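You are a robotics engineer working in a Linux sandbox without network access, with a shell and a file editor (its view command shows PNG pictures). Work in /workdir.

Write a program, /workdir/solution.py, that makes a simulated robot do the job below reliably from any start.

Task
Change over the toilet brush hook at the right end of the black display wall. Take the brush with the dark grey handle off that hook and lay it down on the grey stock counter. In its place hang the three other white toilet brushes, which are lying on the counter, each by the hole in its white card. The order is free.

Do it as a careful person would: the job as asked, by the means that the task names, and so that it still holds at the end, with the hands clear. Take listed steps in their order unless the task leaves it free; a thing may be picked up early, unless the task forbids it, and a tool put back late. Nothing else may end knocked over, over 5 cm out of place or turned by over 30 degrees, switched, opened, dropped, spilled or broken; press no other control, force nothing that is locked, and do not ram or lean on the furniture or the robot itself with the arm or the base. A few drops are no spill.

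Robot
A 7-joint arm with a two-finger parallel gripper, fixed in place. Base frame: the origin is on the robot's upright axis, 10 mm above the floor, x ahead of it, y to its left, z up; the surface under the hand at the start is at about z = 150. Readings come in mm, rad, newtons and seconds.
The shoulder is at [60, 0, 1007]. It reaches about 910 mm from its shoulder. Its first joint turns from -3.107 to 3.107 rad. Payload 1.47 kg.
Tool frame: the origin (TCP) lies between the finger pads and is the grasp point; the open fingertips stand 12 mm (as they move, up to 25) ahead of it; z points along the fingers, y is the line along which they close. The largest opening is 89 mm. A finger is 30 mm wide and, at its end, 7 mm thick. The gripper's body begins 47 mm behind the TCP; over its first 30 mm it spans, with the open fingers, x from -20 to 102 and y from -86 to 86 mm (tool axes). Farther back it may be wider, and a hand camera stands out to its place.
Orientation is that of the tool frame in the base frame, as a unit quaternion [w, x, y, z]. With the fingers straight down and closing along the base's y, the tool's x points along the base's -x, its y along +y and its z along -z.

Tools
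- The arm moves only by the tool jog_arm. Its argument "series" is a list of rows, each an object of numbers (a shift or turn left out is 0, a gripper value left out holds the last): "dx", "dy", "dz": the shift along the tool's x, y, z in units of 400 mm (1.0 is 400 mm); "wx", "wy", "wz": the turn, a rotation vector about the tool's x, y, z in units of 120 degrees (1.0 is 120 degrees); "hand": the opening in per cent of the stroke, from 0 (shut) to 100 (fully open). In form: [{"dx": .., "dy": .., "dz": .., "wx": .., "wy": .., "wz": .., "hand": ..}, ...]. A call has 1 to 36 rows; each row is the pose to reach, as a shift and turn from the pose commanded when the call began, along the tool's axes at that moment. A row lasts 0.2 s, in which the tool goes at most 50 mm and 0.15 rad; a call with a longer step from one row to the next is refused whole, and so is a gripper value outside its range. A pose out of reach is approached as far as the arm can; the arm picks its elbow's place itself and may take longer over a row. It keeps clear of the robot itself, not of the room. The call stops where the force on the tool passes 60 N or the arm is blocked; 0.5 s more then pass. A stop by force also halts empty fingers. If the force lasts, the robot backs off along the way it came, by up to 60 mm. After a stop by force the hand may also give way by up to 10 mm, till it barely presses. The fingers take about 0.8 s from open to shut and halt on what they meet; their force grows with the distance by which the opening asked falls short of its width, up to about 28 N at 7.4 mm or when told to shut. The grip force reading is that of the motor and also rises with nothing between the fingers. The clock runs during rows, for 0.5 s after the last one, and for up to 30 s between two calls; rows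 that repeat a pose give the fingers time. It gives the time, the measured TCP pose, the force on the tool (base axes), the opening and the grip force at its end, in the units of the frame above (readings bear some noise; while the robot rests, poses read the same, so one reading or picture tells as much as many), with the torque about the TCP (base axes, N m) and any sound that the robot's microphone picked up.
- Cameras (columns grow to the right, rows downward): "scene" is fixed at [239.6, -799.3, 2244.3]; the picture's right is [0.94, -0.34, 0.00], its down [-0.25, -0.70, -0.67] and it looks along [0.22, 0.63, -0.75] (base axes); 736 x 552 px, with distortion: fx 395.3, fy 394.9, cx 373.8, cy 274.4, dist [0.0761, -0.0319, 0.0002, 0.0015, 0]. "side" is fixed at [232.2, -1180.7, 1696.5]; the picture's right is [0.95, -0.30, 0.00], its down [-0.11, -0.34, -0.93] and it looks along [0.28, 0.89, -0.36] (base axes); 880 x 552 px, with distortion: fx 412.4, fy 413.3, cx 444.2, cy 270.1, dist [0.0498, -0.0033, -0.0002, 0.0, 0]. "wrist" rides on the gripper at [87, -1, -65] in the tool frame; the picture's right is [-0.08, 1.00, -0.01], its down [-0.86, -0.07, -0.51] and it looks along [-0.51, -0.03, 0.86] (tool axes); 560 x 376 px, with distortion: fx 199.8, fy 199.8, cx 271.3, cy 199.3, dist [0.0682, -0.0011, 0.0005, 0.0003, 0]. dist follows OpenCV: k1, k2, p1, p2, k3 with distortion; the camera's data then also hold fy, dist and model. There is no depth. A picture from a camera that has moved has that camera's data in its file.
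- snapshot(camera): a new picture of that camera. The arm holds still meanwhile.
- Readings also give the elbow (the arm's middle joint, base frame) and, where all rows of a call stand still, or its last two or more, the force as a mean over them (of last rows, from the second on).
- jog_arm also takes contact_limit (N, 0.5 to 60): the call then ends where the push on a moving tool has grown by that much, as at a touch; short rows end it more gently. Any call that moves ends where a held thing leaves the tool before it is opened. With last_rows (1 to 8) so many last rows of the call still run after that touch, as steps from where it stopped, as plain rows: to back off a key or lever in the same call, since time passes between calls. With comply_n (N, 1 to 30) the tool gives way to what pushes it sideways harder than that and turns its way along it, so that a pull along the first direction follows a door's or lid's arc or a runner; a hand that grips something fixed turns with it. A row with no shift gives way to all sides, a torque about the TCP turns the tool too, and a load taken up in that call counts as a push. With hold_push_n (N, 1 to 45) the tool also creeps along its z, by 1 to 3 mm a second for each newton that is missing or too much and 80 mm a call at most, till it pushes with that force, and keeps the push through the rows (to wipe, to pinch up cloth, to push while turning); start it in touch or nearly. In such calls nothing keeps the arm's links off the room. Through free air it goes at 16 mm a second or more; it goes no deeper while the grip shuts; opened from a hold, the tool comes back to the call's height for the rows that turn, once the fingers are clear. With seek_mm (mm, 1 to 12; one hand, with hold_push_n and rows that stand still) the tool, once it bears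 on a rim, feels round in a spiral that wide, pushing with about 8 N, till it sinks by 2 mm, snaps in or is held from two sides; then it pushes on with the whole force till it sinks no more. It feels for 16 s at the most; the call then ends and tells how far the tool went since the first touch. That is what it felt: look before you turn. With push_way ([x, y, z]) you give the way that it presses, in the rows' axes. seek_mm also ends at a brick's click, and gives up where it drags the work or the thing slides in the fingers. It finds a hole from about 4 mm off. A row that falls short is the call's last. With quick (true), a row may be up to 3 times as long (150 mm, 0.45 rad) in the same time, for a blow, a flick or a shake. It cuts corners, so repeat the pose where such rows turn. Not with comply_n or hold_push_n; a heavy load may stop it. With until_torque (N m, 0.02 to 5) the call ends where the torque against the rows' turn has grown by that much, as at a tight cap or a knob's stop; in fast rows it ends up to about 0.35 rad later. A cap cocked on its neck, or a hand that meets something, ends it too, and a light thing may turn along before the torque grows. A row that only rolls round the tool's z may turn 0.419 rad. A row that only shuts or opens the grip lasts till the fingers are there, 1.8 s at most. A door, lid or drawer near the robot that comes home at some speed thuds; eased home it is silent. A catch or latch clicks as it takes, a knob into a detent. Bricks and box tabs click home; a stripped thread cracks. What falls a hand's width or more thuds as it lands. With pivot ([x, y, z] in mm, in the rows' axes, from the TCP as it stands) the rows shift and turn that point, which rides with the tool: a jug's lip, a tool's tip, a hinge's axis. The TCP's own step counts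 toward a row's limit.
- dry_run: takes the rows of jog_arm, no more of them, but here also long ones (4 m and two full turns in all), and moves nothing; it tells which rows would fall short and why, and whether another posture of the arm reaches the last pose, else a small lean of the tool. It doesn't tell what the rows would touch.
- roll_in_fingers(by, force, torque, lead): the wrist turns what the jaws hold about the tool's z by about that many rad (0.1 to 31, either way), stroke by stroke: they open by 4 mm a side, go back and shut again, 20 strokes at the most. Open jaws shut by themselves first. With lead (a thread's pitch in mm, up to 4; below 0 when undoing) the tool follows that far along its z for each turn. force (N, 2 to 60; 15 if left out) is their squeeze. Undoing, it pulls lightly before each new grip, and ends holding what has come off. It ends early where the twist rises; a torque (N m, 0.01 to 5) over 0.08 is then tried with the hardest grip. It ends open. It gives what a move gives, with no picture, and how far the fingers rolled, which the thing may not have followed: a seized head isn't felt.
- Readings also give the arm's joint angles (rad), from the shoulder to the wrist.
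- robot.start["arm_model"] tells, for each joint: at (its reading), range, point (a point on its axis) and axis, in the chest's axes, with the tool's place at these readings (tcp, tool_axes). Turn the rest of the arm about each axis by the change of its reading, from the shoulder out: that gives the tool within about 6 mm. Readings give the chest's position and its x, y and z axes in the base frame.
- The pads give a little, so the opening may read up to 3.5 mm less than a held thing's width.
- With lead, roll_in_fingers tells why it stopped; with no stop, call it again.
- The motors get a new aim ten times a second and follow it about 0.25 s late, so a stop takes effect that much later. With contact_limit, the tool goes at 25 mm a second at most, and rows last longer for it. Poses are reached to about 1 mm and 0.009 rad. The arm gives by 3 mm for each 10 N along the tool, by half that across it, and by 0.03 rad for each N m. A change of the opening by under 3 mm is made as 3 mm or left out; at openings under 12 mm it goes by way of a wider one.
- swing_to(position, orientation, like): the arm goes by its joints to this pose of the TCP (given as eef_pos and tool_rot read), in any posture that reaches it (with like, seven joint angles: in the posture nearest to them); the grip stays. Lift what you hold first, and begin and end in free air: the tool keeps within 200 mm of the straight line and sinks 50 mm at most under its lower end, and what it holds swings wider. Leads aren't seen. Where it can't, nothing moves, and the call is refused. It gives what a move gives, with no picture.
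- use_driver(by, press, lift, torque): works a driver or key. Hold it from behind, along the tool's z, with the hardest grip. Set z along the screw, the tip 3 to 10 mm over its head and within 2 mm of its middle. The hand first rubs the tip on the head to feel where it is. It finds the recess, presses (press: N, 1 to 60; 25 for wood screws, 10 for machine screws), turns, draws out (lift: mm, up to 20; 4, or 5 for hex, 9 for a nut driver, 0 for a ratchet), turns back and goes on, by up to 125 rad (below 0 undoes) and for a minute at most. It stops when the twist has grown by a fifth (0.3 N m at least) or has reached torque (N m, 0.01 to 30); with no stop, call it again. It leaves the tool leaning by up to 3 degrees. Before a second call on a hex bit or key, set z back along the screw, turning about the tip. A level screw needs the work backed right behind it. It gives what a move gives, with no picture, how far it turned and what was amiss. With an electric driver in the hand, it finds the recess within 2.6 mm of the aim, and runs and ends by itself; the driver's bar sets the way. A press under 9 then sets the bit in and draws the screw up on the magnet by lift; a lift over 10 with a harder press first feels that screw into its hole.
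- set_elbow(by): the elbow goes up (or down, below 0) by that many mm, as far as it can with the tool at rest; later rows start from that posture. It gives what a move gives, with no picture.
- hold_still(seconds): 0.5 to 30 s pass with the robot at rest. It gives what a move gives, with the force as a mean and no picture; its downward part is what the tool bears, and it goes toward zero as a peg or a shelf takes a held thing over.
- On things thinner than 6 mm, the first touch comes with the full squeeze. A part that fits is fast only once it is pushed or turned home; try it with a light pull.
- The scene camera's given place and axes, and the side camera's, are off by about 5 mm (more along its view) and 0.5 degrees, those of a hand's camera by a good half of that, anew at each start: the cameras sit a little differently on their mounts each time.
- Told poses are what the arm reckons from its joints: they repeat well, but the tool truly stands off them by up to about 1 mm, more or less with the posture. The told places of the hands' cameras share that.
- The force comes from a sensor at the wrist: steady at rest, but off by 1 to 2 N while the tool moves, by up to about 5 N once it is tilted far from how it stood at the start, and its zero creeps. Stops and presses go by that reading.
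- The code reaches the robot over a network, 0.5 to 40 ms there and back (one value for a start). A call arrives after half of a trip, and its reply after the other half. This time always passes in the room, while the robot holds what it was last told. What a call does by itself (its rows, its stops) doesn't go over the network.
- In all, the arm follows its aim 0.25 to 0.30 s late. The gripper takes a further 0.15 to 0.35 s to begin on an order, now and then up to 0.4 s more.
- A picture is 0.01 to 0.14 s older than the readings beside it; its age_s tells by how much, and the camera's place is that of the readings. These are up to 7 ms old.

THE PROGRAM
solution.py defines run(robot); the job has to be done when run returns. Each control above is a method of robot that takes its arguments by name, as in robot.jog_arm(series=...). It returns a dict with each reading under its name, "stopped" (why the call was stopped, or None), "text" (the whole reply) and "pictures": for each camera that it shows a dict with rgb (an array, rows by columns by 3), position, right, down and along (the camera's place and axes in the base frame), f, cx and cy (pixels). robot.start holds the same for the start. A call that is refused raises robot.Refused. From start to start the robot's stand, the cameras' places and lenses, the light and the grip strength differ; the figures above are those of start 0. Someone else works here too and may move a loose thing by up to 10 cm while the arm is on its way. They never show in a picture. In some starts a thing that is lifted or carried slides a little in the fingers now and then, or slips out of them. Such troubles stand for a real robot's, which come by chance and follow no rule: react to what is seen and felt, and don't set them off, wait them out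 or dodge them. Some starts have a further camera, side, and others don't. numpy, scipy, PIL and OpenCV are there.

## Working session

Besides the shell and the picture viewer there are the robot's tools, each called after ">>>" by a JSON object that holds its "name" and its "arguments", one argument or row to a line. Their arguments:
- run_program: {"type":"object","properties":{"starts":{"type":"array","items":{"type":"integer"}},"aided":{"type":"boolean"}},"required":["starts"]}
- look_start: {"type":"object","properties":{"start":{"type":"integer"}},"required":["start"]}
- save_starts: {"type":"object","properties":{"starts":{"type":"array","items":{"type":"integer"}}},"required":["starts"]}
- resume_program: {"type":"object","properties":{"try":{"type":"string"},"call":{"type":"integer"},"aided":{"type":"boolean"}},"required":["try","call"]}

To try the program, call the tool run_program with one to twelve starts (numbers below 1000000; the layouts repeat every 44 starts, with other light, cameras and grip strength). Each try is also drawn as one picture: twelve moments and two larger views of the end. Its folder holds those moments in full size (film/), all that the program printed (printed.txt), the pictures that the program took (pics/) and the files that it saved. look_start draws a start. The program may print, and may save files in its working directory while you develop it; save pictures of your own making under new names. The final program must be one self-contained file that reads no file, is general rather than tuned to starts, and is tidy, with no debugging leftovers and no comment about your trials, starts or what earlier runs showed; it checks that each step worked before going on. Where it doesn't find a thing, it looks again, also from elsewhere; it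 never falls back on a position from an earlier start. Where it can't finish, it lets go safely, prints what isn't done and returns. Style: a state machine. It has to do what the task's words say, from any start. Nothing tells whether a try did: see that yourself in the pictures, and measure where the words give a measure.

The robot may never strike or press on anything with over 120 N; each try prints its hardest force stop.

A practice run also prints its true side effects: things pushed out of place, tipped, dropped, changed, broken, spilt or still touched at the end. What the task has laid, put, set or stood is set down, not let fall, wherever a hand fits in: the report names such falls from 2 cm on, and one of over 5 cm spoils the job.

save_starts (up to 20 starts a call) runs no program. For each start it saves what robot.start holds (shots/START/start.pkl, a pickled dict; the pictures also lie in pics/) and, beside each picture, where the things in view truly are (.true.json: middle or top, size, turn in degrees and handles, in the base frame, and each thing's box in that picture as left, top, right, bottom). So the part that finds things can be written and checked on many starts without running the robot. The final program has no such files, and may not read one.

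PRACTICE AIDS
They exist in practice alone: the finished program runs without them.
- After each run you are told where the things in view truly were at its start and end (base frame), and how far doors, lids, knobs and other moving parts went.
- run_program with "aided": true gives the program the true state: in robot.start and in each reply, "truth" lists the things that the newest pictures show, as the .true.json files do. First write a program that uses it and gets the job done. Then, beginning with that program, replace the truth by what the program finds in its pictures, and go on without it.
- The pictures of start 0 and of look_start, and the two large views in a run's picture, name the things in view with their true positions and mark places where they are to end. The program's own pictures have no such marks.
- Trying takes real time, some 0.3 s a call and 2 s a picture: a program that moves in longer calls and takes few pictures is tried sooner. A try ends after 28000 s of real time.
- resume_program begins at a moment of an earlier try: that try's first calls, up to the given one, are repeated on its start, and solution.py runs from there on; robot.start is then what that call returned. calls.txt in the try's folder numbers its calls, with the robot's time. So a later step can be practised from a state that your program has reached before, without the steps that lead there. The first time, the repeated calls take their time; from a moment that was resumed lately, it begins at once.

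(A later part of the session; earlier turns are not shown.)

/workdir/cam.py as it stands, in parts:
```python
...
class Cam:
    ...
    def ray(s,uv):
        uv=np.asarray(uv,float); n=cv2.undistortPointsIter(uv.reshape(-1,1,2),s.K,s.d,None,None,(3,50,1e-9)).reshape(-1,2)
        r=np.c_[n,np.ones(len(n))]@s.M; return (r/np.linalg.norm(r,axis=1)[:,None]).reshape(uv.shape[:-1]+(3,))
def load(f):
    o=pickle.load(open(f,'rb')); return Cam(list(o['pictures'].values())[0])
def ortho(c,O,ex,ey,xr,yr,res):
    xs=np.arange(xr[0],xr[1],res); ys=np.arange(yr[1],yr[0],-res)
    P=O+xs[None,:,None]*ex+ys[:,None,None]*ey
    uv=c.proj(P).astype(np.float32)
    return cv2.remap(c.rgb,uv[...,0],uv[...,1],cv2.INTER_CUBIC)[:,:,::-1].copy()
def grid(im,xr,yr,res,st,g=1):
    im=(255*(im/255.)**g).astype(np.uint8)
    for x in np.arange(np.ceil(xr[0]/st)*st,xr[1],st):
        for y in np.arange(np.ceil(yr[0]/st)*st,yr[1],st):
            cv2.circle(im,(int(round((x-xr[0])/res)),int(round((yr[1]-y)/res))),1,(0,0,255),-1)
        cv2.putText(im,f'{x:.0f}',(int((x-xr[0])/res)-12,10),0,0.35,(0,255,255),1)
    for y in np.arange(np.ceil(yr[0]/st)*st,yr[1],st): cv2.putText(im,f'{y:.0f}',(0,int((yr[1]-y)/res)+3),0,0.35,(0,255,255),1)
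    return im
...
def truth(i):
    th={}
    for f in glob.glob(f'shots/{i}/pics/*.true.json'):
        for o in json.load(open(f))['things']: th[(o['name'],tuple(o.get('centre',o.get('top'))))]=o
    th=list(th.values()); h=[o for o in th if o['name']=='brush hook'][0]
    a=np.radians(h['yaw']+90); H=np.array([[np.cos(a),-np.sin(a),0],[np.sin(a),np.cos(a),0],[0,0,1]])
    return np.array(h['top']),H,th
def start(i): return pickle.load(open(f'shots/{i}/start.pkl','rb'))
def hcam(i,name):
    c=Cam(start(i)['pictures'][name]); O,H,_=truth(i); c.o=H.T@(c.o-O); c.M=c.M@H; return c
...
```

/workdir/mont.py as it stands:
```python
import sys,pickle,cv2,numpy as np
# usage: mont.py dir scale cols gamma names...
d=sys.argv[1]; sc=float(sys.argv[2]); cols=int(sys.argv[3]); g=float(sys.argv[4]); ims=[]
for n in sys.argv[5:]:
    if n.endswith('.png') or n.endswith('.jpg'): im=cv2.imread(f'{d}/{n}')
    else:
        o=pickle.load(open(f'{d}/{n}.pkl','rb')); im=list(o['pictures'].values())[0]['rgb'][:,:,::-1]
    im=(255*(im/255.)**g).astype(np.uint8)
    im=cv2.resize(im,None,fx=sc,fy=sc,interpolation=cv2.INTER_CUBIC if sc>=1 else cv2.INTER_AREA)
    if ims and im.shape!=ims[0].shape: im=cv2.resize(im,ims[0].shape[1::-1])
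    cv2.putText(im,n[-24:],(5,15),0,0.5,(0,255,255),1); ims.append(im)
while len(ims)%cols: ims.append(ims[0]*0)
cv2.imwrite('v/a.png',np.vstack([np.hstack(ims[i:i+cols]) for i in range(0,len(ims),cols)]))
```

View /workdir/v/a.png

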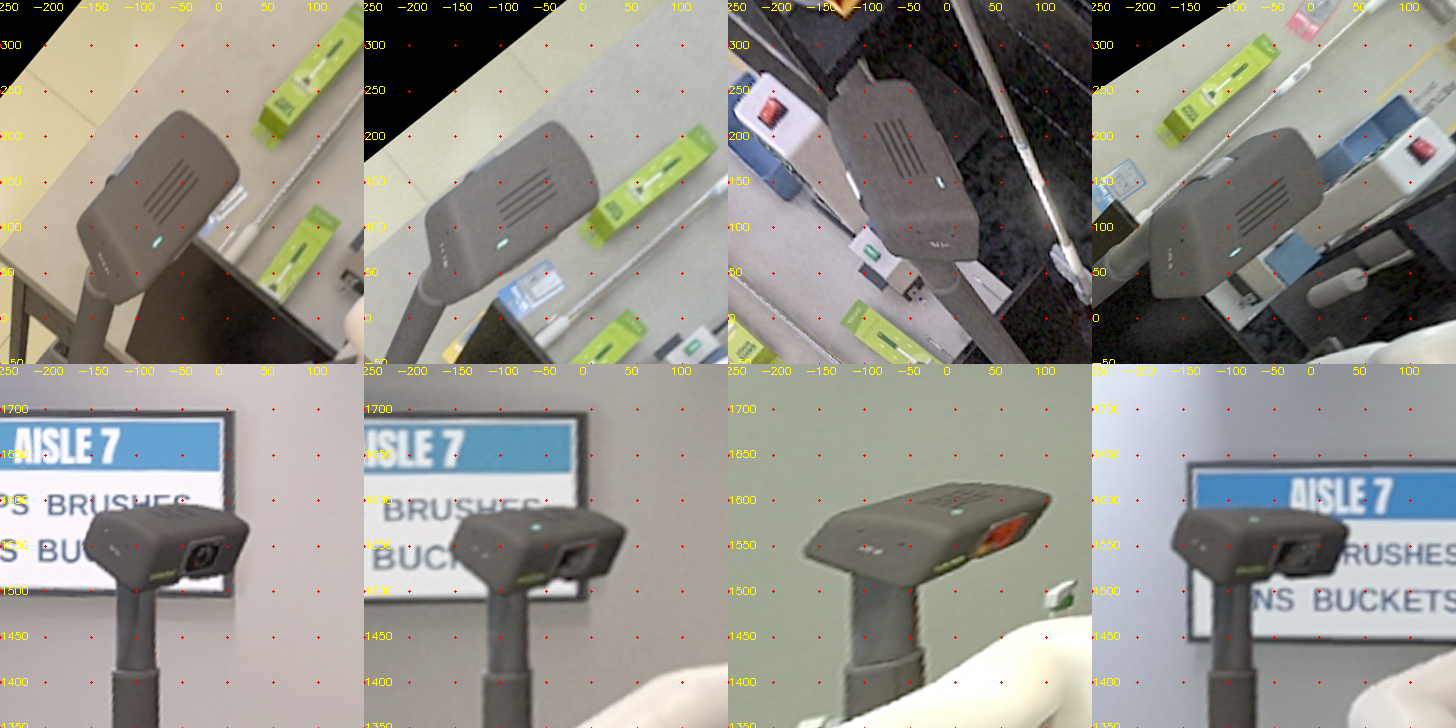

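```bash
cd /workdir; mkdir -p parts
cat > parts/a_geom.py <<'E'
import math

import cv2
import numpy as np
from scipy import ndimage, optimize
from scipy.spatial.transform import Rotation

# All lengths are in mm, all angles in radians unless wrapped in rad().
rad = math.radians
EX, EY, EZ = np.eye(3)


class Trouble(Exception):
    """A step did not work out."""


# ---------------------------------------------------------------- geometry

def turn(vector):
    return Rotation.from_rotvec(vector).as_matrix()


def turn_vector(matrix):
    return Rotation.from_matrix(matrix).as_rotvec()


def unit(vectors):
    return vectors / np.linalg.norm(vectors, axis=-1, keepdims=True)


class Pose:
    """A rigid frame: origin p, axes in the columns of R."""

    def __init__(self, p=(0, 0, 0), R=None):
        self.p = np.array(p, float)
        self.R = np.eye(3) if R is None else np.array(R, float)

    def __call__(self, points):
        return np.asarray(points, float) @ self.R.T + self.p

    def __mul__(self, other):
        return Pose(self(other.p), self.R @ other.R)

    def inverse(self):
        return Pose(-self.R.T @ self.p, self.R.T)

    def shifted(self, by):
        return Pose(self.p + by, self.R)

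    def nudged(self, six):
        return self * Pose(six[:3], turn(six[3:6]))

    @property
    def yaw(self):
        return math.atan2(self.R[1, 0], self.R[0, 0])


def level(p, yaw):
    return Pose(p, turn(yaw * EZ))


def pose_of(reply):
    w, x, y, z = reply["tool_rot"]
    return Pose(reply["eef_pos"], Rotation.from_quat([x, y, z, w]).as_matrix())


POINT_DOWN = np.diag([1.0, -1.0, -1.0])            # fingers down, camera towards +x
POINT_AHEAD = turn(-rad(90) * EY) @ POINT_DOWN     # fingers along +x, camera on top
E
cat > parts/b_kin.py <<'E'


# ---------------------------------------------------------------- the robot's body

def box_distance(points, low, high):
    gap = np.maximum(np.array(low) - points, points - np.array(high))
    return np.linalg.norm(np.maximum(gap, 0), axis=-1) + np.minimum(gap.max(axis=-1), 0)


def post_distance(points, x, y, radius, low, high):
    out = np.hypot(points[..., 0] - x, points[..., 1] - y) - radius
    over = np.maximum(low - points[..., 2], points[..., 2] - high)
    return np.hypot(np.maximum(out, 0), np.maximum(over, 0)) + np.minimum(np.maximum(out, over), 0)


class Body:
    """The arm's kinematics, and its clearance from the mast, the room and its load."""

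    # Spheres (x, y, z, radius) round the gripper and its camera, in the tool frame.
    HAND = np.array([[0, 0, -190, 50], [0, 0, -130, 50], [0, 45, -70, 42], [0, -45, -70, 42],
                     [85, 0, -80, 38]], float)
    # Upright cylinders (x, y, radius, low, high) from the chest: the mast and its head.
    MAST = ((-100, 170, 38, -400, 520), (-75, 150, 112, 498, 590))
    COLUMN = (60, 0, 70, -400, 0)

    def __init__(self, start):
        model = start["arm_model"]
        self.chest = np.array(start["chest position"], float)
        self.zero = np.array(model["at"])
        self.limits = np.array(model["range"])
        self.points = np.array(model["point"]) + self.chest
        self.axes = unit(np.array(model["axis"]))
        self.tool = Pose(np.array(model["tcp"]) + self.chest,
                         turn(turn_vector(np.array(model["tool_axes"]).T)))
        self.shoulder = self.points[0]
        self.room = []      # boxes to keep off: (frame, low corner, high corner)

    def forward(self, joints):
        """Tool places, tool axes, joint points and joint axes for rows of joint angles."""
        joints = np.atleast_2d(joints)
        R = np.tile(np.eye(3), (len(joints), 1, 1))
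        shift = np.zeros((len(joints), 3))
        points, axes = [], []
        for point, axis, angle in zip(self.points, self.axes, (joints - self.zero).T):
            points.append(R @ point + shift)
            axes.append(R @ axis)
            R = R @ turn(angle[:, None] * axis)
            shift = points[-1] - R @ point
        return R @ self.tool.p + shift, R @ self.tool.R, np.stack(points, 1), np.stack(axes, 1)

    def solve(self, pose, seeds):
        """The postures that reach a pose, each keeping its seed's third joint."""
        joints = np.array(np.atleast_2d(seeds), float)
        for _ in range(40):
            place, R, points, axes = self.forward(joints)
            error = np.c_[(pose.p - place) / 300, turn_vector(pose.R @ R.transpose(0, 2, 1))]
            done = np.linalg.norm(error, axis=1) < 1e-3
            if done.all():
                break
            J = np.concatenate([np.cross(axes, place[:, None] - points) / 300, axes], axis=2)
            J[:, 2] = 0
            step = (J @ np.linalg.solve(J.transpose(0, 2, 1) @ J + 1e-3 * np.eye(6), error[..., None]))[..., 0]
            step /= np.maximum(1, np.abs(step).max(axis=1, keepdims=True) / 0.4)
            joints += step
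            joints[:, :6] = np.clip(joints[:, :6], self.limits[:6, 0], self.limits[:6, 1])
            joints[:, 6] = (joints[:, 6] + math.pi) % math.tau - math.pi
        return joints[done]

    def spheres(self, joints):
        """Centres and radii of spheres that cover the moving links, and the tool's poses."""
        place, R, points, axes = self.forward(joints)
        shoulder, upper, elbow, wrist, flange = (points[:, i] for i in (0, 2, 3, 4, 6))
        chain = [(shoulder, 95), ((shoulder + upper) / 2, 70), (upper, 70), (elbow, 88),
                 (wrist - 270 * axes[:, 4], 70), (wrist - 180 * axes[:, 4], 55),
                 (wrist - 90 * axes[:, 4], 65), (wrist, 75), (flange - 97 * axes[:, 6], 55)]
        hand = place[:, None] + self.HAND[:, :3] @ R.transpose(0, 2, 1)
        centres = np.concatenate([np.stack([c for c, _ in chain], 1), hand], axis=1)
        return centres, np.r_[[r for _, r in chain], self.HAND[:, 3]], place, R

    def clearance(self, joints, load=None):
        """The least gap for each posture; load holds spheres that ride in the tool frame."""
        centres, radii, place, R = self.spheres(joints)
        gaps = [post_distance(centres[:, 7:] - self.chest, *self.COLUMN) - radii[7:]]
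        near, near_radii = centres[:, :6], radii[:6]
        if load is not None:
            centres = np.concatenate([centres, place[:, None] + load[:, :3] @ R.transpose(0, 2, 1)], axis=1)
            radii = np.r_[radii, load[:, 3]]
            gaps.append(post_distance(centres[:, 7:] - self.chest, *self.COLUMN) - radii[7:])
        apart = np.linalg.norm(centres[:, 11:, None] - near[:, None], axis=-1) - near_radii
        gaps.append(apart.min(axis=2) - radii[11:])
        gaps += [post_distance(centres - self.chest, *post) - radii for post in self.MAST]
        gaps += [box_distance(frame.inverse()(centres), low, high) - radii for frame, low, high in self.room]
        return np.min([gap.min(axis=1) for gap in gaps], axis=0)

    def cost(self, joints, load=None):
        """How poor each posture is: near obstacles, joint ends, full stretch or a straight wrist."""
        margin = np.minimum(joints - self.limits[:, 0], self.limits[:, 1] - joints).min(axis=1)
        stretch = np.linalg.norm(self.forward(joints)[2][:, 4] - self.shoulder, axis=1)
        return (0.3 * joints[:, 2] ** 2
                + (np.maximum(0, 50 - self.clearance(joints, load)) / 20) ** 2
                + (np.maximum(0, 0.4 - margin) / 0.15) ** 2
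                + (np.maximum(0, stretch - 615) / 14) ** 2
                + (np.maximum(0, 0.4 - np.abs(joints[:, 5])) / 0.3) ** 2)

    def posture(self, pose, load=None):
        """The best elbow-up posture for a pose and its cost; (None, inf) when out of reach."""
        wrist = pose((0, 0, -247)) - self.shoulder
        bearing = math.atan2(wrist[1], wrist[0])
        seeds = [[bearing - 0.8 * twist, 0.1, twist, 1.7, 0, 1.3, 0] for twist in np.linspace(-1.2, 1.2, 9)]
        found = self.solve(pose, seeds)
        found = found[(found[:, 3] < 2.7) & (np.abs(found[:, 4]) < 2.6)]
        if not len(found):
            return None, math.inf
        costs = self.cost(found, load)
        return found[costs.argmin()], float(costs.min())
E
cat > reach.py <<'E'
exec(open('parts/a_geom.py').read()+open('parts/b_kin.py').read())
from cam import truth,start
import time
np.set_printoptions(precision=2,suppress=True,linewidth=200)
for i in [0,4,5,6,8,16,21,22,26,27,31,38]:
    s=start(i); O,H,th=truth(i); F=Pose(O,H); b=Body(s)
    b.room=[(F,(-368,-1800,-1700),(228,-484,-770)),(F,(100,-450,-2000),(500,2000,1000)),(F,(228,-2000,-2000),(500,2000,1000)),(F,(-900,40,-2000),(-400,1000,-505)),(F,(-45,105,-90),(200,200,400))]
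    out=[]
    t=time.time()
    for o in sorted([o for o in th if 'toilet' in o['name']],key=lambda o:-F.inverse()(o['centre'])[1]):
        c=F.inverse()(o['centre']); sg=1 if c[1]>-580 else -1
        g=F*level(c+[sg*45,0,0],0 if sg>0 else math.pi)
        out.append(' '.join(f"{min(99,b.posture(g*Pose((0,0,0),turn(-rad(a)*EY)@POINT_DOWN)*Pose((0,0,-13)))[1]):4.1f}" for a in (-15,0,15,30)))
    for pitch in (-15,0,15):
        r=[b.posture(F*Pose((x,0,-160),turn(-rad(pitch)*EY)@POINT_AHEAD)) for x in (-230,-60)]
        out.append(f'p{pitch}: '+' '.join(f'{min(99,x[1]):4.1f}' for x in r))
    print(i,' | '.join(out),r[0][0],round(time.time()-t,1))
E
python3 reach.py
```

```text
0 99.0  0.0  0.0  0.0 |  0.0  0.0  0.0  0.0 |  0.0  0.0  1.8 99.0 | p-15:  0.1  0.0 | p0:  0.0  0.0 | p15:  0.0  0.0 [ 0.94 -0.65  0.    2.01 -1.75  0.98  1.49] 0.1
4  0.0  0.0  0.0  0.0 |  0.0  0.0  0.0  0.0 |  0.0  0.0  0.0  0.0 | p-15: 44.8  0.0 | p0: 22.0  0.0 | p15:  3.6  0.0 [ 2.46 -0.83 -0.3   2.09 -2.22  1.97  1.14] 0.1
5 99.0  3.0  0.0  0.0 |  0.0  0.0  0.0 99.0 |  0.0  0.0  5.8 99.0 | p-15:  0.0  0.0 | p0:  0.0  0.0 | p15:  0.0  0.0 [-0.06 -0.54  0.    1.92 -1.75  0.78  1.57] 0.1
6 99.0  0.0  0.0  0.0 |  0.0  0.0  0.0  0.0 |  0.0  0.0  0.0  2.2 | p-15: 46.3  1.9 | p0: 21.2  0.7 | p15: 10.9  0.0 [ 2.42 -0.46 -0.3   1.84 -1.92  1.24  1.47] 0.1
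8  0.0  0.0  0.0  0.0 |  0.0  0.0  0.0  0.0 |  0.0  0.0  0.0  0.0 | p-15:  2.7  3.5 | p0:  0.5  0.0 | p15:  0.0  0.0 [ 1.34 -0.27  0.    1.68 -1.8   1.26  1.48] 0.1
16 99.0 99.0  0.0  0.0 |  0.0  0.0  0.0  0.7 |  0.0  1.2 99.0 99.0 | p-15:  0.0  0.0 | p0:  0.0  0.0 | p15:  0.0  0.0 [ 0.66 -0.5   0.    1.89 -1.76  0.73  1.59] 0.1
21  0.0  0.0  0.0  0.0 |  0.0  0.0  0.0  0.0 |  0.0  0.0  0.0  0.0 | p-15: 30.2  0.0 | p0: 20.9  0.0 | p15:  2.5  0.0 [ 2.25 -0.72 -0.3   2.02 -2.16  1.92  1.2 ] 0.1
22 99.0  2.5  0.0  0.0 |  0.0  0.0  0.0  0.0 |  0.0  0.0 99.0 99.0 | p-15:  0.0  0.0 | p0:  0.0  0.0 | p15:  0.0  0.0 [ 0.16 -0.53  0.    1.87 -1.72  0.8   1.51] 0.1
26 99.0  1.3  0.0  0.0 |  0.0  0.0  0.0  0.0 |  0.0  0.0 99.0 99.0 | p-15:  0.0  0.7 | p0:  0.0  0.0 | p15:  0.0  0.0 [ 0.03 -0.45  0.    1.82 -1.75  0.86  1.53] 0.1
27 99.0  0.0  0.0  0.0 |  0.0  0.0  0.0  0.0 |  0.0  0.0  1.4 99.0 | p-15:  0.0  0.8 | p0:  0.0  0.0 | p15:  0.0  0.0 [ 0.17 -0.4   0.    1.81 -1.78  0.95  1.56] 0.1
31 99.0  0.0  0.0  0.0 |  0.0  0.0  0.0  0.0 |  0.0  0.0  0.0  0.0 | p-15: 29.4  1.5 | p0: 17.7  0.0 | p15:  4.5  0.0 [ 2.79 -0.51 -0.6   1.81 -2.1   1.45  1.4 ] 0.1
38  0.0  0.0  0.0  0.0 |  0.0  0.0  0.0  0.0 |  0.0  0.0  0.0  0.0 | p-15: 38.1  0.0 | p0: 17.0  0.0 | p15:  1.3  0.0 [ 2.34 -0.78 -0.3   2.09 -2.15  1.9   1.22] 0.1
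```

```bash
cd /workdir; cat > parts/c_arm.py <<'E'


# ---------------------------------------------------------------- moving

class Arm:
    """Straight moves, planned swings and the gripper."""

    STROKE = 89.0

    def __init__(self, robot):
        self.robot = robot
        self.body = Body(robot.start)
        self.reading = robot.start
        self.load = None      # spheres round what the hand holds, in the tool frame
        self.dice = np.random.default_rng(0)

    @property
    def pose(self):
        return pose_of(self.reading)

    @property
    def joints(self):
        return np.array(self.reading["joint angles"])

    @property
    def width(self):
        return self.reading["grip_width"]

    def follow(self, poses, origin=None, **options):
        """One row per pose. Rows count from origin, by default from where the tool is read."""
        back = (origin or self.pose).inverse()
        rows = []
        for pose in poses:
            step = back * pose
            values = np.r_[step.p / 400, turn_vector(step.R) / rad(120)]
            rows.append(dict(zip(("dx", "dy", "dz", "wx", "wy", "wz"), values.tolist())))
        self.reading = self.robot.jog_arm(series=rows, **options)
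        return not self.reading["stopped"]

    def line(self, goal, pace=25.0, **options):
        """Go straight to a pose at up to pace mm a row; tell whether it was reached."""
        start = self.pose
        shift, twist = goal.p - start.p, turn_vector(start.R.T @ goal.R)
        count = int(min(36, max(np.linalg.norm(shift) / pace, np.linalg.norm(twist) / 0.1) + 1))
        free = self.follow([Pose(start.p + share * shift, start.R @ turn(share * twist))
                            for share in np.arange(1, count + 1) / count], **options)
        miss = goal.inverse() * self.pose
        return free and np.linalg.norm(miss.p) < 4 and np.linalg.norm(turn_vector(miss.R)) < 0.04

    def grip(self, width):
        self.reading = self.robot.jog_arm(series=[{"hand": min(100.0, 100 * width / self.STROKE)}, {}])
        return self.width

    def feel(self, seconds=0.5):
        """The force and the torque about the TCP, at rest."""
        self.reading = self.robot.hold_still(seconds=seconds)
        return np.array(self.reading["force"]), np.array(self.reading["ft_torque"])

    def travel(self, goal):
        """Swing to a pose along a joint path that keeps the arm and its load clear."""
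        end, _ = self.body.posture(goal, self.load)
        if end is None:
            raise Trouble("a pose is out of reach")
        for _ in range(4):
            try:
                route = self._route(self.joints, end)
                for begin, finish in zip(route, route[1:]):
                    self._swing(begin, finish, goal if finish is end else None)
                return
            except self.robot.Refused as refusal:
                print("REFUSED", refusal)  #DBG
                continue
        raise Trouble("no free way to a pose")

    def _route(self, begin, end):
        """Straight in joint space, or else by the best of many postures in between."""
        shares = np.linspace(0, 1, 16)[:, None]
        ends = self.body.clearance(np.array([begin, end]), self.load)
        wanted = np.minimum(45, np.r_[ends[0] - 5 + 150 * shares[:, 0], ends[1] - 5 + 150 * shares[::-1, 0]])
        middle = (begin + end) / 2
        best, least = middle, math.inf
        for spread in np.r_[0, np.linspace(0.6, 0.1, 200)]:
            via = np.clip(best + spread * self.dice.normal(size=7), *(self.body.limits + [0.2, -0.2]).T)
            path = np.r_[begin + shares * (via - begin), via + shares * (end - via)]
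            lack = max(0.0, (wanted - self.body.clearance(path, self.load)).max())
            if spread == 0 and lack == 0:
                return [begin, end]
            cost = lack / 5 + np.linalg.norm(via - middle)
            if cost < least:
                best, least = via, cost
        print("VIA", best.round(2), round(least, 2), ends.round())  #DBG
        return [begin, best, end]

    def _swing(self, begin, end, goal):
        places, axes, _, _ = self.body.forward(begin + np.linspace(0, 1, 9)[:, None] * (end - begin))
        bulge = np.linalg.norm(places - np.linspace(places[0], places[-1], 9), axis=1).max()
        if bulge > 110 or places[:, 2].min() < min(places[0, 2], places[-1, 2]) - 30:
            self._swing(begin, (begin + end) / 2, None)
            self._swing((begin + end) / 2, end, goal)
            return
        goal = goal or Pose(places[-1], axes[-1])
        x, y, z, w = Rotation.from_matrix(goal.R).as_quat().tolist()
        t0 = self.reading["time"]  #DBG
        self.reading = self.robot.swing_to(position=goal.p.tolist(), orientation=[w, x, y, z], like=end.tolist())
        print("  swing", round(self.reading["time"] - t0, 1), "s dq", np.abs(end - begin).max().round(2), "qerr", np.abs(end - self.joints).max().round(2), "perr", (self.pose.p - goal.p).round(1), self.reading["stopped"])  #DBG
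        if self.reading["stopped"]:
            raise Trouble(f"a swing was stopped: {self.reading['stopped']}")
E
cat > exlib.py <<'E'

import pickle
np.set_printoptions(precision=2,suppress=True,linewidth=200)
def setup(robot):
    a=Arm(robot); th=robot.start['truth']
    h=[o for o in th if o['name']=='brush hook'][0]
    F=level(h['top'],rad(h['yaw']+90))
    a.body.room=[(F,(-368,-1800,-1700),(228,-484,-750)),(F,(100,-450,-2000),(500,2000,1000)),(F,(228,-2000,-2000),(500,2000,1000)),(F,(-900,40,-2000),(-400,1000,-505)),(F,(-45,105,-90),(200,200,400)),(F,(-150,-60,-450),(200,40,140))]
    return a,F,th
def snap(a,name,cam='wrist'):
    o=a.robot.snapshot(camera=cam); o['pose']=(a.reading['eef_pos'],a.reading['tool_rot']); o['q']=a.reading['joint angles']
    pickle.dump(o,open(f'{name}.pkl','wb')); return o
def say(a,t):
    r=a.reading; print(t,r['time'],r['eef_pos'],'F',r['force'],'T',r['ft_torque'],'w',r['grip_width'],r['gripper_force'],r['stopped'])
def down(F,p,yaw,tilt=0): return F*level(p,rad(yaw))*Pose(R=turn(-rad(tilt)*EY)@POINT_DOWN)
def ahead(F,p,yaw,pitch): return F*level(p,rad(yaw))*Pose(R=turn(-rad(pitch)*EY)@POINT_AHEAD)
CAM=np.array([87,0,-65.]); LOOK=np.array([-.51,0,.86])
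def aim(P,dist): return P*Pose(-CAM-dist*LOOK)
E
cat > ex2.py <<'E'
def run(robot):
    a,F,th=setup(robot)
    for k,(x,y,yaw,tilt,d) in enumerate([(-120,-640,90,0,380),(-120,-660,-90,45,380),(-150,-640,180,5,330),(-50,-620,0,45,330),(-300,-680,90,25,220)]):
        a.travel(aim(down(F,(x,y,-740),yaw,tilt),d)); snap(a,f'c{k}')
    print(a.reading['text'])
    for k,(yaw,pitch,d) in enumerate([(40,40,260),(10,40,240),(60,50,220)]):
        a.travel(aim(ahead(F,(-120,0,-40),yaw,pitch),d)); snap(a,f'h{k}')
    a.grip(50)
    G=ahead(F,(-109,0,-175),0,15)*Pose((0,0,-5))
    a.travel(G*Pose((0,0,-70))); snap(a,'g0')
    a.line(G,10); say(a,'at'); snap(a,'g1')
    a.grip(0); say(a,'closed'); a.feel(); say(a,'feel'); snap(a,'g2')
    G=a.pose
    for dx,dz in (0,3),(-12,3),(-22,4),(-30,7),(-36,11),(-44,15),(-55,18):
        a.line(G.shifted(F.R@[dx,0,dz]),3); say(a,f'un {dx}')
    snap(a,'s0','side'); snap(a,'g3')
    hold=G.inverse()*F*Pose((-109,0,0))
    a.load=np.c_[hold([[0,0,z] for z in range(10,-440,-50)]),np.full(9,40.)]
    a.line(a.pose.shifted(F.R@[-40,-100,-30]))
    L=down(F,(-140,-840,-750+19),180,15)*Pose((0,0,-5))
    a.travel(L.shifted(80*EZ)); say(a,'above'); snap(a,'g4')
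    a.line(L.shifted(15*EZ))
    a.line(L.shifted(-8*EZ),3,contact_limit=3); say(a,'touch'); print(a.reading['text']); snap(a,'g5')
    a.grip(50); a.load=None; a.line(a.pose.shifted(100*EZ)); snap(a,'g6')
    a.grip(89)
    for k,(yaw,pitch,d) in enumerate([(35,35,170),(0,45,170),(55,60,170),(80,35,170)]):
        try: a.travel(aim(ahead(F,(-130,0,0),yaw,pitch),d)); snap(a,f'k{k}')
        except Trouble as e: print(k,e)
    a.grip(50)
    G=down(F,(-205,-623,-738),180,30)*Pose((0,0,-20))
    a.travel(G.shifted(80*EZ)); snap(a,'p0')
    a.line(G.shifted(30*EZ)); snap(a,'p1')
    a.line(G,5); say(a,'at'); snap(a,'p2')
    a.grip(0); say(a,'closed'); snap(a,'p3')
    a.line(a.pose.shifted(120*EZ),15); say(a,'lifted'); snap(a,'p4')
    hold=G.inverse()*F*Pose((-205,-623,-738))
    a.load=np.c_[hold([[x,0,0] for x in range(-170,250,50)]),np.full(9,42.)]
    a.travel(ahead(F,(-250,0,-165),0,15)); say(a,'front'); snap(a,'p5'); o=snap(a,'s1','side'); print(o['truth'])
E
cat parts/a_geom.py parts/b_kin.py parts/c_arm.py exlib.py ex2.py > solution.py
```

```text
(no output)
```

>>> {"name": "run_program", "arguments": {
  "starts": [28],
  "aided": true
}}

```text
start 28: the program crashed; ended at 60 s after 41 calls; force stops 0; side effects: rim brush is still touched; picture: runs/006_start28/film.png
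truly, at the start (base frame, mm): rim brush middle [496.0, 325.0, 1458.0], turned -90.0 degrees; orange-handled curved toilet brush middle [493.0, -383.0, 924.0], turned 90.0 degrees; brush hook top [605.0, 341.0, 1661.0], turned -90.0 degrees; orange-handled curved toilet brush middle [560.0, -212.0, 923.0], turned 90.0 degrees; brown-handled curved toilet brush middle [433.0, -291.0, 922.0], turned -90.0 degrees
truly, at the end (base frame, mm): rim brush middle [417.0, 243.0, 1442.0], turned 0.0 degrees; orange-handled curved toilet brush middle [493.0, -383.0, 924.0], turned 90.0 degrees; brush hook top [605.0, 341.0, 1661.0], turned -90.0 degrees; orange-handled curved toilet brush middle [560.0, -212.0, 923.0], turned 90.0 degrees; brown-handled curved toilet brush middle [433.0, -291.0, 922.0], turned -90.0 degrees; brush ticket holder middle [479.0, 348.0, 1755.0], turned to 0.0 degrees (shut 0.0, open 80.0); boxed squeegee middle [576.0, 494.0, 1756.0], turned -90.0 degrees; boxed squeegee middle [617.0, 497.0, 1756.0], turned -90.0 degrees
truly, parts that move: light switch rocker turns from -7 (shut) to 7 (open) degrees: 7 at the start, 7 to 7 on the way, 7 at the end; top stock counter drawer slides from 0 (shut) to 475 (open) mm: 0 at the start, 0 to 0 on the way, 0 at the end; second stock counter drawer slides from 0 (shut) to 475 (open) mm: 0 at the start, 0 to 0 on the way, 0 at the end; brush ticket holder turns from 0 (shut) to 80 (open) degrees: 0 at the start, 0 to 0 on the way, 0 at the end; squeegee ticket holder turns from 0 (shut) to 120 (open) degrees: 0 at the start, 0 to 0 on the way, 0 at the end; mop ticket holder turns from 0 (shut) to 120 (open) degrees: 0 at the start, 0 to 0 on the way, 0 at the end
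3, 0.1, 0.4]
ft_torque: [-0.06, 0.08, -0.01]
grip_width: 88.8
gripper_force: 0.0
joint angles: [-1.1, 0.206, -0.002, 1.548, 0.201, 1.777, -2.669]
elbow: [109.8, -99.2, 1282.9]
chest position: [-0.1, -0.1, 1006.9]
chest axes: [[1.0, 0.0, 0.0], [0.0, 1.0, 0.0], [0.0, 0.0, 1.0]]
VIA [-0.2  -0.2  -0.26  1.74  0.18  0.57 -1.37] 0.34 [100.  99.]
  swing 2.3 s dq 1.3 qerr 0.02 perr [0.  0.  0.6] None
  swing 1.6 s dq 0.74 qerr 0.03 perr [-0.   0.1  0.4] None
  swing 1.7 s dq 0.74 qerr 0.01 perr [-0.2  0.5  0.6] None
  swing 2.0 s dq 1.11 qerr 0.04 perr [0.6 0.3 0.2] None
  swing 2.0 s dq 1.11 qerr 0.04 perr [-0.1 -0.4  0.6] None
VIA [ 0.72 -0.6  -0.41  1.72 -1.36 -0.18  1.27] 0.63 [69. 45.]
  swing 2.2 s dq 1.15 qerr 0.06 perr [-0.1 -0.1 -0.6] None
  swing 5.2 s dq 1.03 qerr 3.16 perr [ 0.3 -0.1 -0.3] None
VIA [ 1.01 -1.52 -0.41  2.11  0.06  0.99 -0.11] 1.34 [45. 57.]
  swing 2.2 s dq 1.32 qerr 0.9 perr [-0.1  0.3  0.1] None
  swing 1.5 s dq 1.32 qerr 1.1 perr [ 0.1 -0.1 -0.4] None
  swing 4.3 s dq 1.88 qerr 0.03 perr [-0.2  0.7  0. ] None
at 46.4 [491.6, 340.1, 1484.5] F [-0.5, -0.1, 0.2] T [-0.01, 0.04, -0.2] w 50.0 0.1 None
closed 48.0 [491.2, 340.5, 1485.2] F [-0.5, -0.3, 0.3] T [-0.02, 0.03, -0.17] w 20.8 27.7 None
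feel 49.0 [491.2, 340.5, 1485.2] F [-0.4, -0.1, 0.3] T [-0.02, 0.03, -0.19] w 20.8 28.1 None
un 0 50.0 [491.3, 340.7, 1486.7] F [-0.5, -0.3, -1.3] T [-0.02, 0.06, -0.17] w 20.8 27.7 None
un -12 51.6 [479.0, 340.3, 1489.3] F [-0.2, -0.2, -1.6] T [0.0, 0.02, -0.19] w 20.8 27.8 None
un -22 52.9 [469.2, 340.6, 1488.8] F [-0.1, 0.1, -1.4] T [0.01, 0.04, -0.22] w 20.8 27.9 None
un -30 54.0 [461.7, 341.0, 1492.7] F [-0.1, -0.3, -1.5] T [-0.01, 0.03, -0.16] w 20.8 27.8 None
un -36 55.3 [455.2, 340.3, 1496.5] F [-0.2, -0.3, -1.4] T [-0.01, 0.05, -0.18] w 20.8 28.0 None
un -44 56.5 [446.9, 340.7, 1499.8] F [0.1, -0.2, -1.5] T [0.0, 0.03, -0.19] w 20.8 27.8 None
un -55 57.8 [436.7, 340.0, 1503.3] F [0.2, -0.3, -1.4] T [-0.01, 0.03, -0.17] w 20.8 28.4 None
Traceback (most recent call last):
  File "solution.py", line 329, in run
    a.travel(L.shifted(80*EZ)); say(a,'above'); snap(a,'g4')
    ~~~~~~~~^^^^^^^^^^^^^^^^^^
  File "solution.py", line 246, in travel
    raise Trouble("a pose is out of reach")
<run_path>.Trouble: a pose is out of reach
```

```bash
cd /workdir; head -20 runs/006_start28/printed.txt; python3 - <<'E'
import pickle
for n in 'c0 c1 c2 c3 c4 h0 h1 h2 g0 g1'.split(): print(n,pickle.load(open(f'runs/006_start28/{n}.pkl','rb'))['q'])
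print(pickle.load(open(f'runs/006_start28/s0.pkl','rb'))['truth'][0])
E
head -30 runs/006_start28/calls.txt | cut -c1-200 | tail -14; python3 mont.py runs/006_start28 0.9 3 0.8 c0 c1 c2 c3 c4 h0 h1 h2 g0 g2 g3 s0
```

```text
  swing 2.7 s dq 1.77 qerr 0.14 perr [-0.3  0.  -0.5] None
  swing 4.8 s dq 3.56 qerr 0.01 perr [-0.1  0.4  0.3] None
  swing 1.8 s dq 0.88 qerr 0.3 perr [ 0.1 -0.1 -0.4] None
VIA [-0.99 -0.19 -0.04  1.79  0.67  1.46  0.41] 0.31 [100.  57.]
  swing 3.3 s dq 2.03 qerr 0.05 perr [-0.2  0.   0.6] None
  swing 2.7 s dq 1.77 qerr 0.01 perr [-0.2 -0.4 -0.3] None
  swing 2.3 s dq 1.3 qerr 0.0 perr [-0.6 -0.4  0.4] None
time: 17.6
eef_pos: [304.4, -369.1, 1044.6]
tool_rot: [-0.152, 0.691, 0.689, 0.155]
force: [0.3, 0.1, 0.4]
ft_torque: [-0.06, 0.08, -0.01]
grip_width: 88.8
gripper_force: 0.0
joint angles: [-1.1, 0.206, -0.002, 1.548, 0.201, 1.777, -2.669]
elbow: [109.8, -99.2, 1282.9]
chest position: [-0.1, -0.1, 1006.9]
chest axes: [[1.0, 0.0, 0.0], [0.0, 1.0, 0.0], [0.0, 0.0, 1.0]]
VIA [-0.2  -0.2  -0.26  1.74  0.18  0.57 -1.37] 0.34 [100.  99.]
  swing 2.3 s dq 1.3 qerr 0.02 perr [0.  0.  0.6] None
c0 [-0.288, 0.044, -0.141, 1.367, 0.003, 1.733, -2.0]
c1 [-0.106, -0.168, 0.009, 1.817, -0.787, 1.447, 1.553]
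c2 [-0.403, -0.005, -0.295, 1.52, -0.058, 1.695, 2.44]
c3 [-1.593, -0.483, 0.607, 2.173, 1.056, 1.1, -1.363]
c4 [-1.1, 0.206, -0.002, 1.548, 0.201, 1.777, -2.669]
h0 [0.607, -0.496, 0.007, 2.152, -0.089, -0.789, 0.12]
h1 [1.063, -0.489, 0.023, 1.908, -2.314, 0.97, 1.911]
h2 [0.314, -0.466, 0.086, 1.988, 2.693, 0.997, -2.328]
g0 [1.105, -0.316, 0.023, 1.808, -1.813, 1.127, 1.609]
g1 [1.042, -0.192, -0.084, 1.639, -1.822, 0.944, 1.606]
{'name': 'rim brush', 'centre': [441.0, 320.0, 1476.0], 'size': [90.0, 37.0, 485.0], 'yaw': -90.0, 'tilt': 0, 'foot_top_z': [1233.0, 1719.0]}
17 27.2 s swing_to
18 27.3 s snapshot
19 29.4 s swing_to
20 34.6 s swing_to
21 34.7 s snapshot
22 36.2 s jog_arm
23 38.4 s swing_to
24 39.9 s swing_to
25 44.2 s swing_to
26 44.3 s snapshot
27 46.4 s jog_arm
28 46.5 s snapshot
29 48.0 s jog_arm
30 49.0 s hold_still
```

View /workdir/v/a.png

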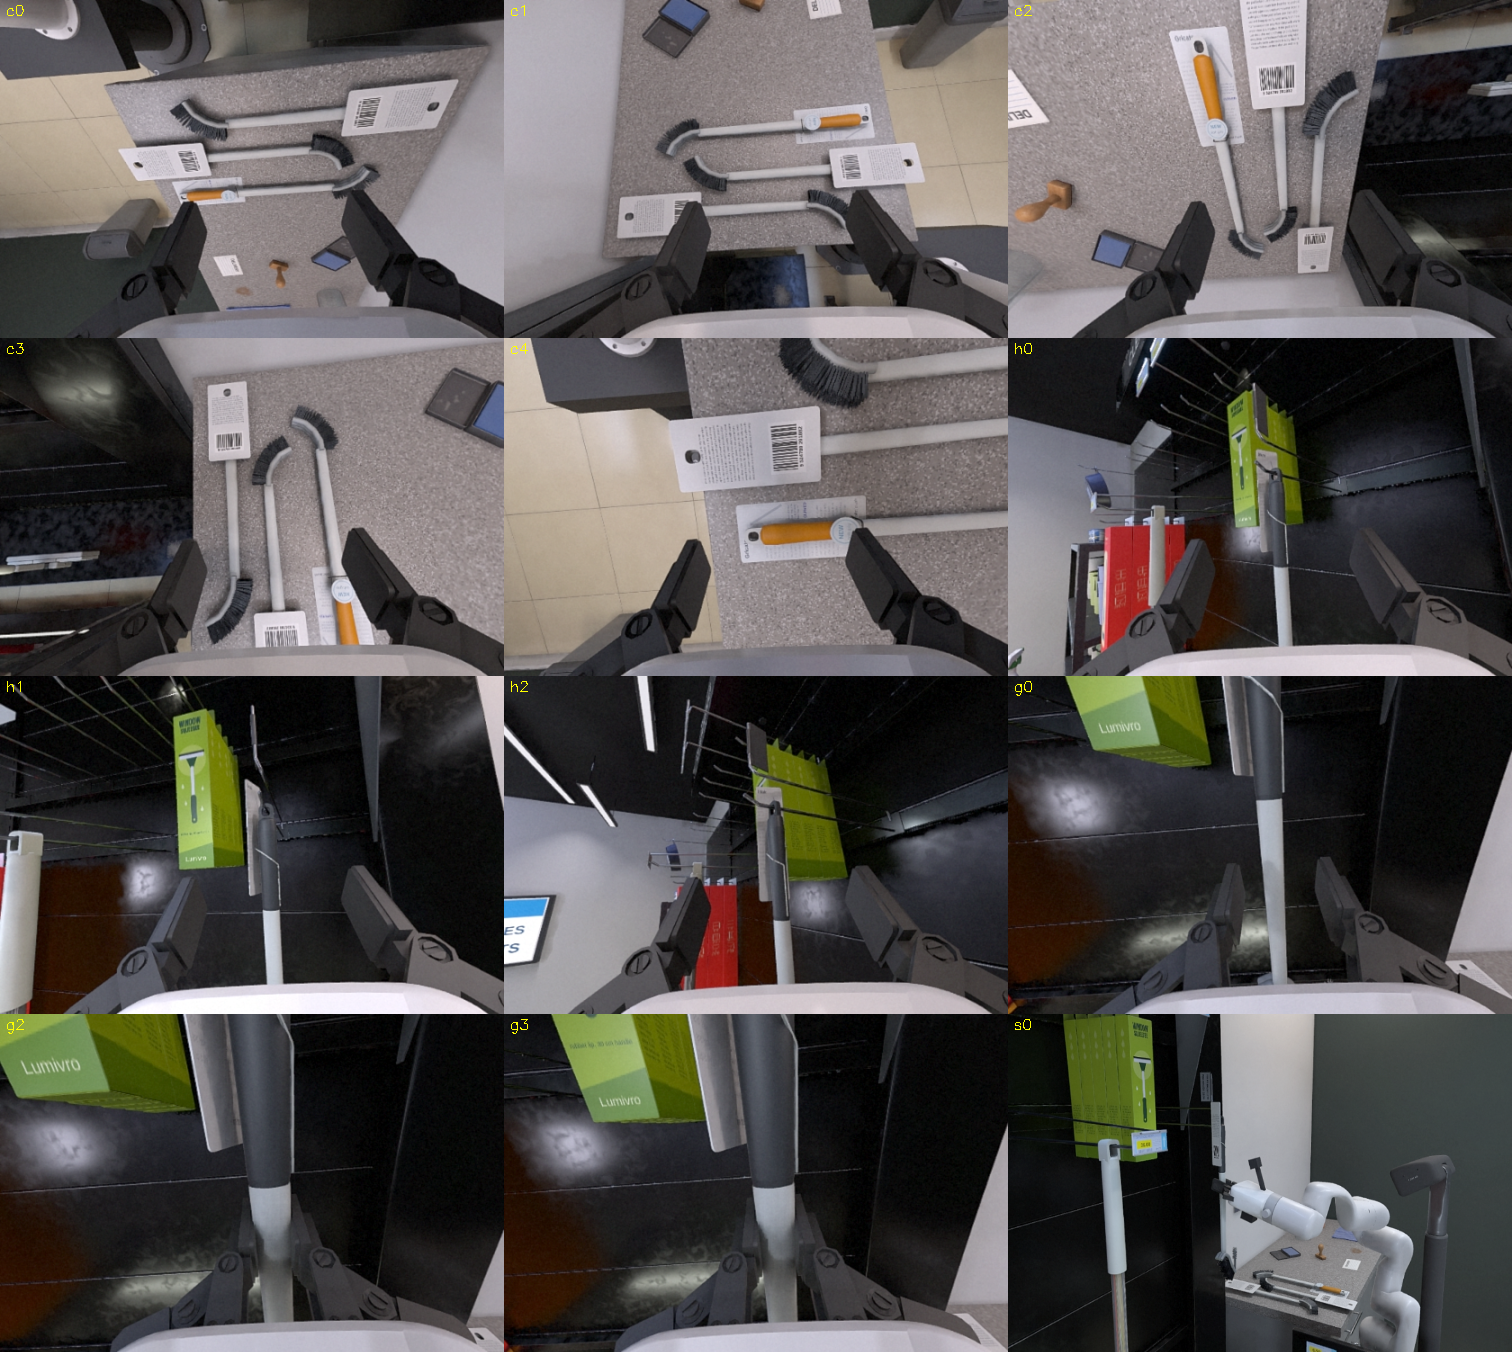

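```bash
cd /workdir; python3 - <<'E'
from cam import *
exec(open('parts/a_geom.py').read())
rows=[]
for i in range(60):
    s=start(i); c=Cam(s['pictures']['wrist']); T=pose_of(s).inverse()
    top=T.R@c.ray([280.,0]); al=T.R@c.M[2]
    rows.append([*T(c.o),np.degrees(np.arctan2(-al[0],al[2])),np.degrees(al[1]),np.degrees((T.R@c.M[0])[0]),c.K[0,0],np.degrees(np.arctan2(top[0],top[2]))])
rows=np.array(rows); np.set_printoptions(precision=1,suppress=True)
print(rows.min(0),rows.max(0),np.sort(rows[:,-1]),sep='\n')
print([ (i,*hcam(i,'scene').o.round(-1).astype(int).tolist()) for i in range(60)])
E
tail -5 runs/006_start28/calls.txt; python3 - <<'E'
import sys; sys.path.insert(0,'/workdir')
from cam import *
exec(open('parts/a_geom.py').read())
o=pickle.load(open('runs/006_start28/s0.pkl','rb')); T=pose_of({'eef_pos':o['pose'][0],'tool_rot':o['pose'][1]})
c=load('runs/006_start28/s0.pkl'); xr=(-350,100);yr=(-200,250)
a=grid(ortho(c,T.p,T.R[:,2],T.R[:,0],xr,yr,.7),xr,yr,.7,50,.5)
o=pickle.load(open('runs/005_start0/s4.pkl','rb')); T=pose_of({'eef_pos':o['pose'][0],'tool_rot':o['pose'][1]})
c=load('runs/005_start0/s4.pkl')
b=grid(ortho(c,T.p,T.R[:,2],T.R[:,0],xr,yr,.7),xr,yr,.7,50,.5)
cv2.imwrite('v/a.png',np.hstack([a,b]))
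E
```

```text
[ 82.5  -6.  -69.5  26.4  -3.9  -5.6 189.9   1.7]
[ 94.3   6.2 -63.   35.8   3.7   5.  256.3  16.3]
[ 1.7  2.8  3.   3.7  3.7  4.1  4.1  4.2  4.9  5.1  5.3  5.4  5.4  5.6
  5.9  6.   6.6  6.7  7.   7.   7.1  7.2  7.3  7.7  7.9  8.   8.4  8.5
  8.8  8.9  9.   9.2  9.2  9.7  9.7  9.9 10.  10.3 10.3 10.5 10.5 11.
 11.4 11.9 12.2 12.3 12.3 12.4 12.9 13.2 13.3 13.3 13.4 13.8 14.3 14.9
 15.1 15.1 15.5 16.3]
[(0, -330, -1010, 590), (1, -670, -1110, 320), (2, -630, -1400, 610), (3, -510, -900, 620), (4, -750, -1090, 260), (5, -570, -900, 590), (6, -690, -750, 570), (7, -350, -1570, 510), (8, -590, -920, 560), (9, 70, -1560, 540), (10, -730, -720, 580), (11, -870, -800, 400), (12, -90, -1110, 550), (13, -770, -900, 440), (14, -610, -800, 610), (15, -600, -1010, 480), (16, -910, -890, 280), (17, 90, -1590, 480), (18, -230, -1190, 460), (19, -270, -1260, 360), (20, -150, -1280, 340), (21, -420, -930, 630), (22, -330, -1220, 400), (23, 60, -1280, 310), (24, -670, -1070, 360), (25, -510, -1010, 530), (26, -260, -1320, 290), (27, -130, -1190, 480), (28, 100, -1060, 560), (29, -440, -1140, 460), (30, -420, -1140, 450), (31, -250, -1150, 470), (32, -490, -1070, 500), (33, -660, -850, 540), (34, -250, -1030, 600), (35, -260, -1310, 280), (36, 30, -1320, 250), (37, -370, -1130, 470), (38, -330, -1040, 570), (39, -820, -900, 390), (40, -310, -1110, 500), (41, -450, -1150, 420), (42, -330, -1060, 540), (43, -330, -1540, 550), (44, -280, -1490, 640), (45, -330, -1070, 550), (46, -450, -1250, 290), (47, -180, -1070, 580), (48, -500, -930, 600), (49, -610, -1020, 480), (50, -550, -1160, 330), (51, -660, -1490, 470), (52, -160, -1300, 310), (53, -310, -1230, 390), (54, -400, -1160, 430), (55, -160, -1040, 600), (56, -360, -990, 610), (57, -360, -1110, 510), (58, -210, -1290, 320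), (59, -380, -1240, 340)]
37 56.5 s jog_arm
38 57.8 s jog_arm
39 57.9 s snapshot
40 57.9 s snapshot
41 59.6 s jog_arm
```

View /workdir/v/a.png

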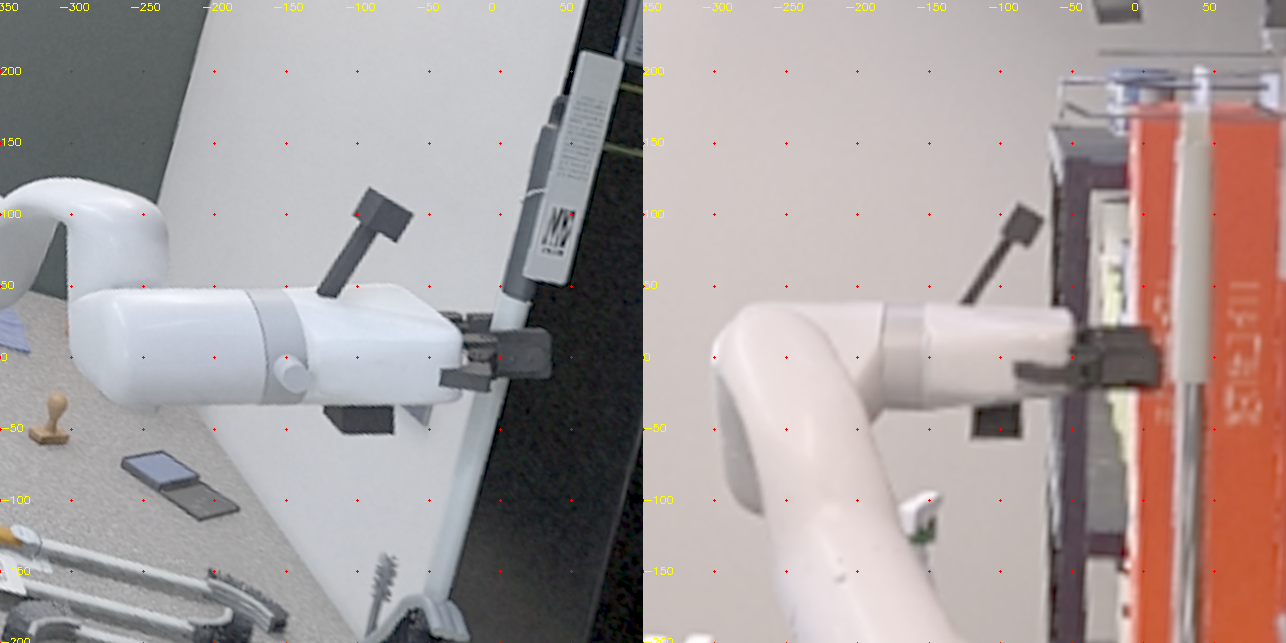

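```bash
cd /workdir; cat > ex3.py <<'E'
def run(robot):
    o=robot.snapshot(camera='side'); r=robot.hold_still(seconds=0.5)
    print(robot.start.keys())
    robot.start={**robot.start,**r,'truth':o['truth']}
    a,F,th=setup(robot)
    rim=lambda o:[t for t in o['truth'] if t['name'][:3] in('rim','bro')]
    G=a.pose
    hold=G.inverse()*F*Pose((-109-55,0,18))
    a.load=np.c_[hold([[0,0,z] for z in range(10,-440,-50)]),np.full(9,40.)]
    a.line(a.pose.shifted(F.R@[-35,0,0]),10); say(a,'back')
    a.line(a.pose.shifted(F.R@[0,-100,-30])); say(a,'side'); print(rim(snap(a,'g3')))
    L=down(F,(-160,-840,-750+19),180,15)*Pose((0,0,-5))
    for dy in range(0,-100,-20): print(dy,[a.body.posture(L.shifted([0,dy,z]))[1] for z in (0,40,80)])
    print(a.body.solve(L.shifted(80*EZ),[[-.7,.1,0,1.7,0,1.3,j] for j in (-2,0,2)]))
    a.travel(L.shifted(80*EZ)); say(a,'above'); print(rim(snap(a,'g4')))
    a.line(L.shifted(15*EZ))
    a.line(L.shifted(-8*EZ),3,contact_limit=3); say(a,'touch'); print(a.reading['text']); print(rim(snap(a,'g5')))
    a.grip(50); a.load=None; a.line(a.pose.shifted(100*EZ)); print(rim(snap(a,'g6')))
    a.grip(89)
    for k,(yaw,pitch,d) in enumerate([(35,20,170),(0,30,170),(55,30,170),(80,20,170)]):
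        try: a.travel(aim(ahead(F,(-130,0,-60),yaw,pitch),d)); snap(a,f'k{k}')
        except Trouble as e: print(k,e)
    a.grip(50)
    G=down(F,(-205,-623,-738),180,30)*Pose((0,0,-20))
    a.travel(G.shifted(80*EZ)); snap(a,'p0')
    a.line(G.shifted(30*EZ)); snap(a,'p1')
    a.line(G,5); say(a,'at'); snap(a,'p2')
    a.grip(0); say(a,'closed'); snap(a,'p3')
    a.line(a.pose.shifted(120*EZ),15); say(a,'lifted'); print(rim(snap(a,'p4')))
    hold=G.inverse()*F*Pose((-205,-623,-738))
    a.load=np.c_[hold([[x,0,0] for x in range(-170,250,50)]),np.full(9,42.)]
    a.travel(ahead(F,(-250,0,-165),0,15)); say(a,'front'); snap(a,'p5'); o=snap(a,'s1','side'); print(rim(o))
E
python3 - <<'E'
import re
s=open('parts/b_kin.py').read()
s=s.replace("""        seeds = [[bearing - 0.8 * twist, 0.1, twist, 1.7, 0, 1.3, 0] for twist in np.linspace(-1.2, 1.2, 9)]
""","""        seeds = [[bearing - 0.8 * twist, 0.0, twist, 1.7, roll, 1.3, spin] for twist in np.linspace(-1.2, 1.2, 9)
                 for roll, spin in ((0, -1.6), (0, 1.6), (-1.7, 1.5))]
""")
s=s.replace("(np.abs(found[:, 4]) < 2.6)]","(found[:, 5] > 0.15)]")
s=s.replace("(np.maximum(0, 0.4 - np.abs(joints[:, 5])) / 0.3)","(np.maximum(0, 0.5 - joints[:, 5]) / 0.3)")
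open('parts/b_kin.py','w').write(s)
E
cat parts/a_geom.py parts/b_kin.py parts/c_arm.py exlib.py ex3.py > solution.py
```

```text
(no output)
```

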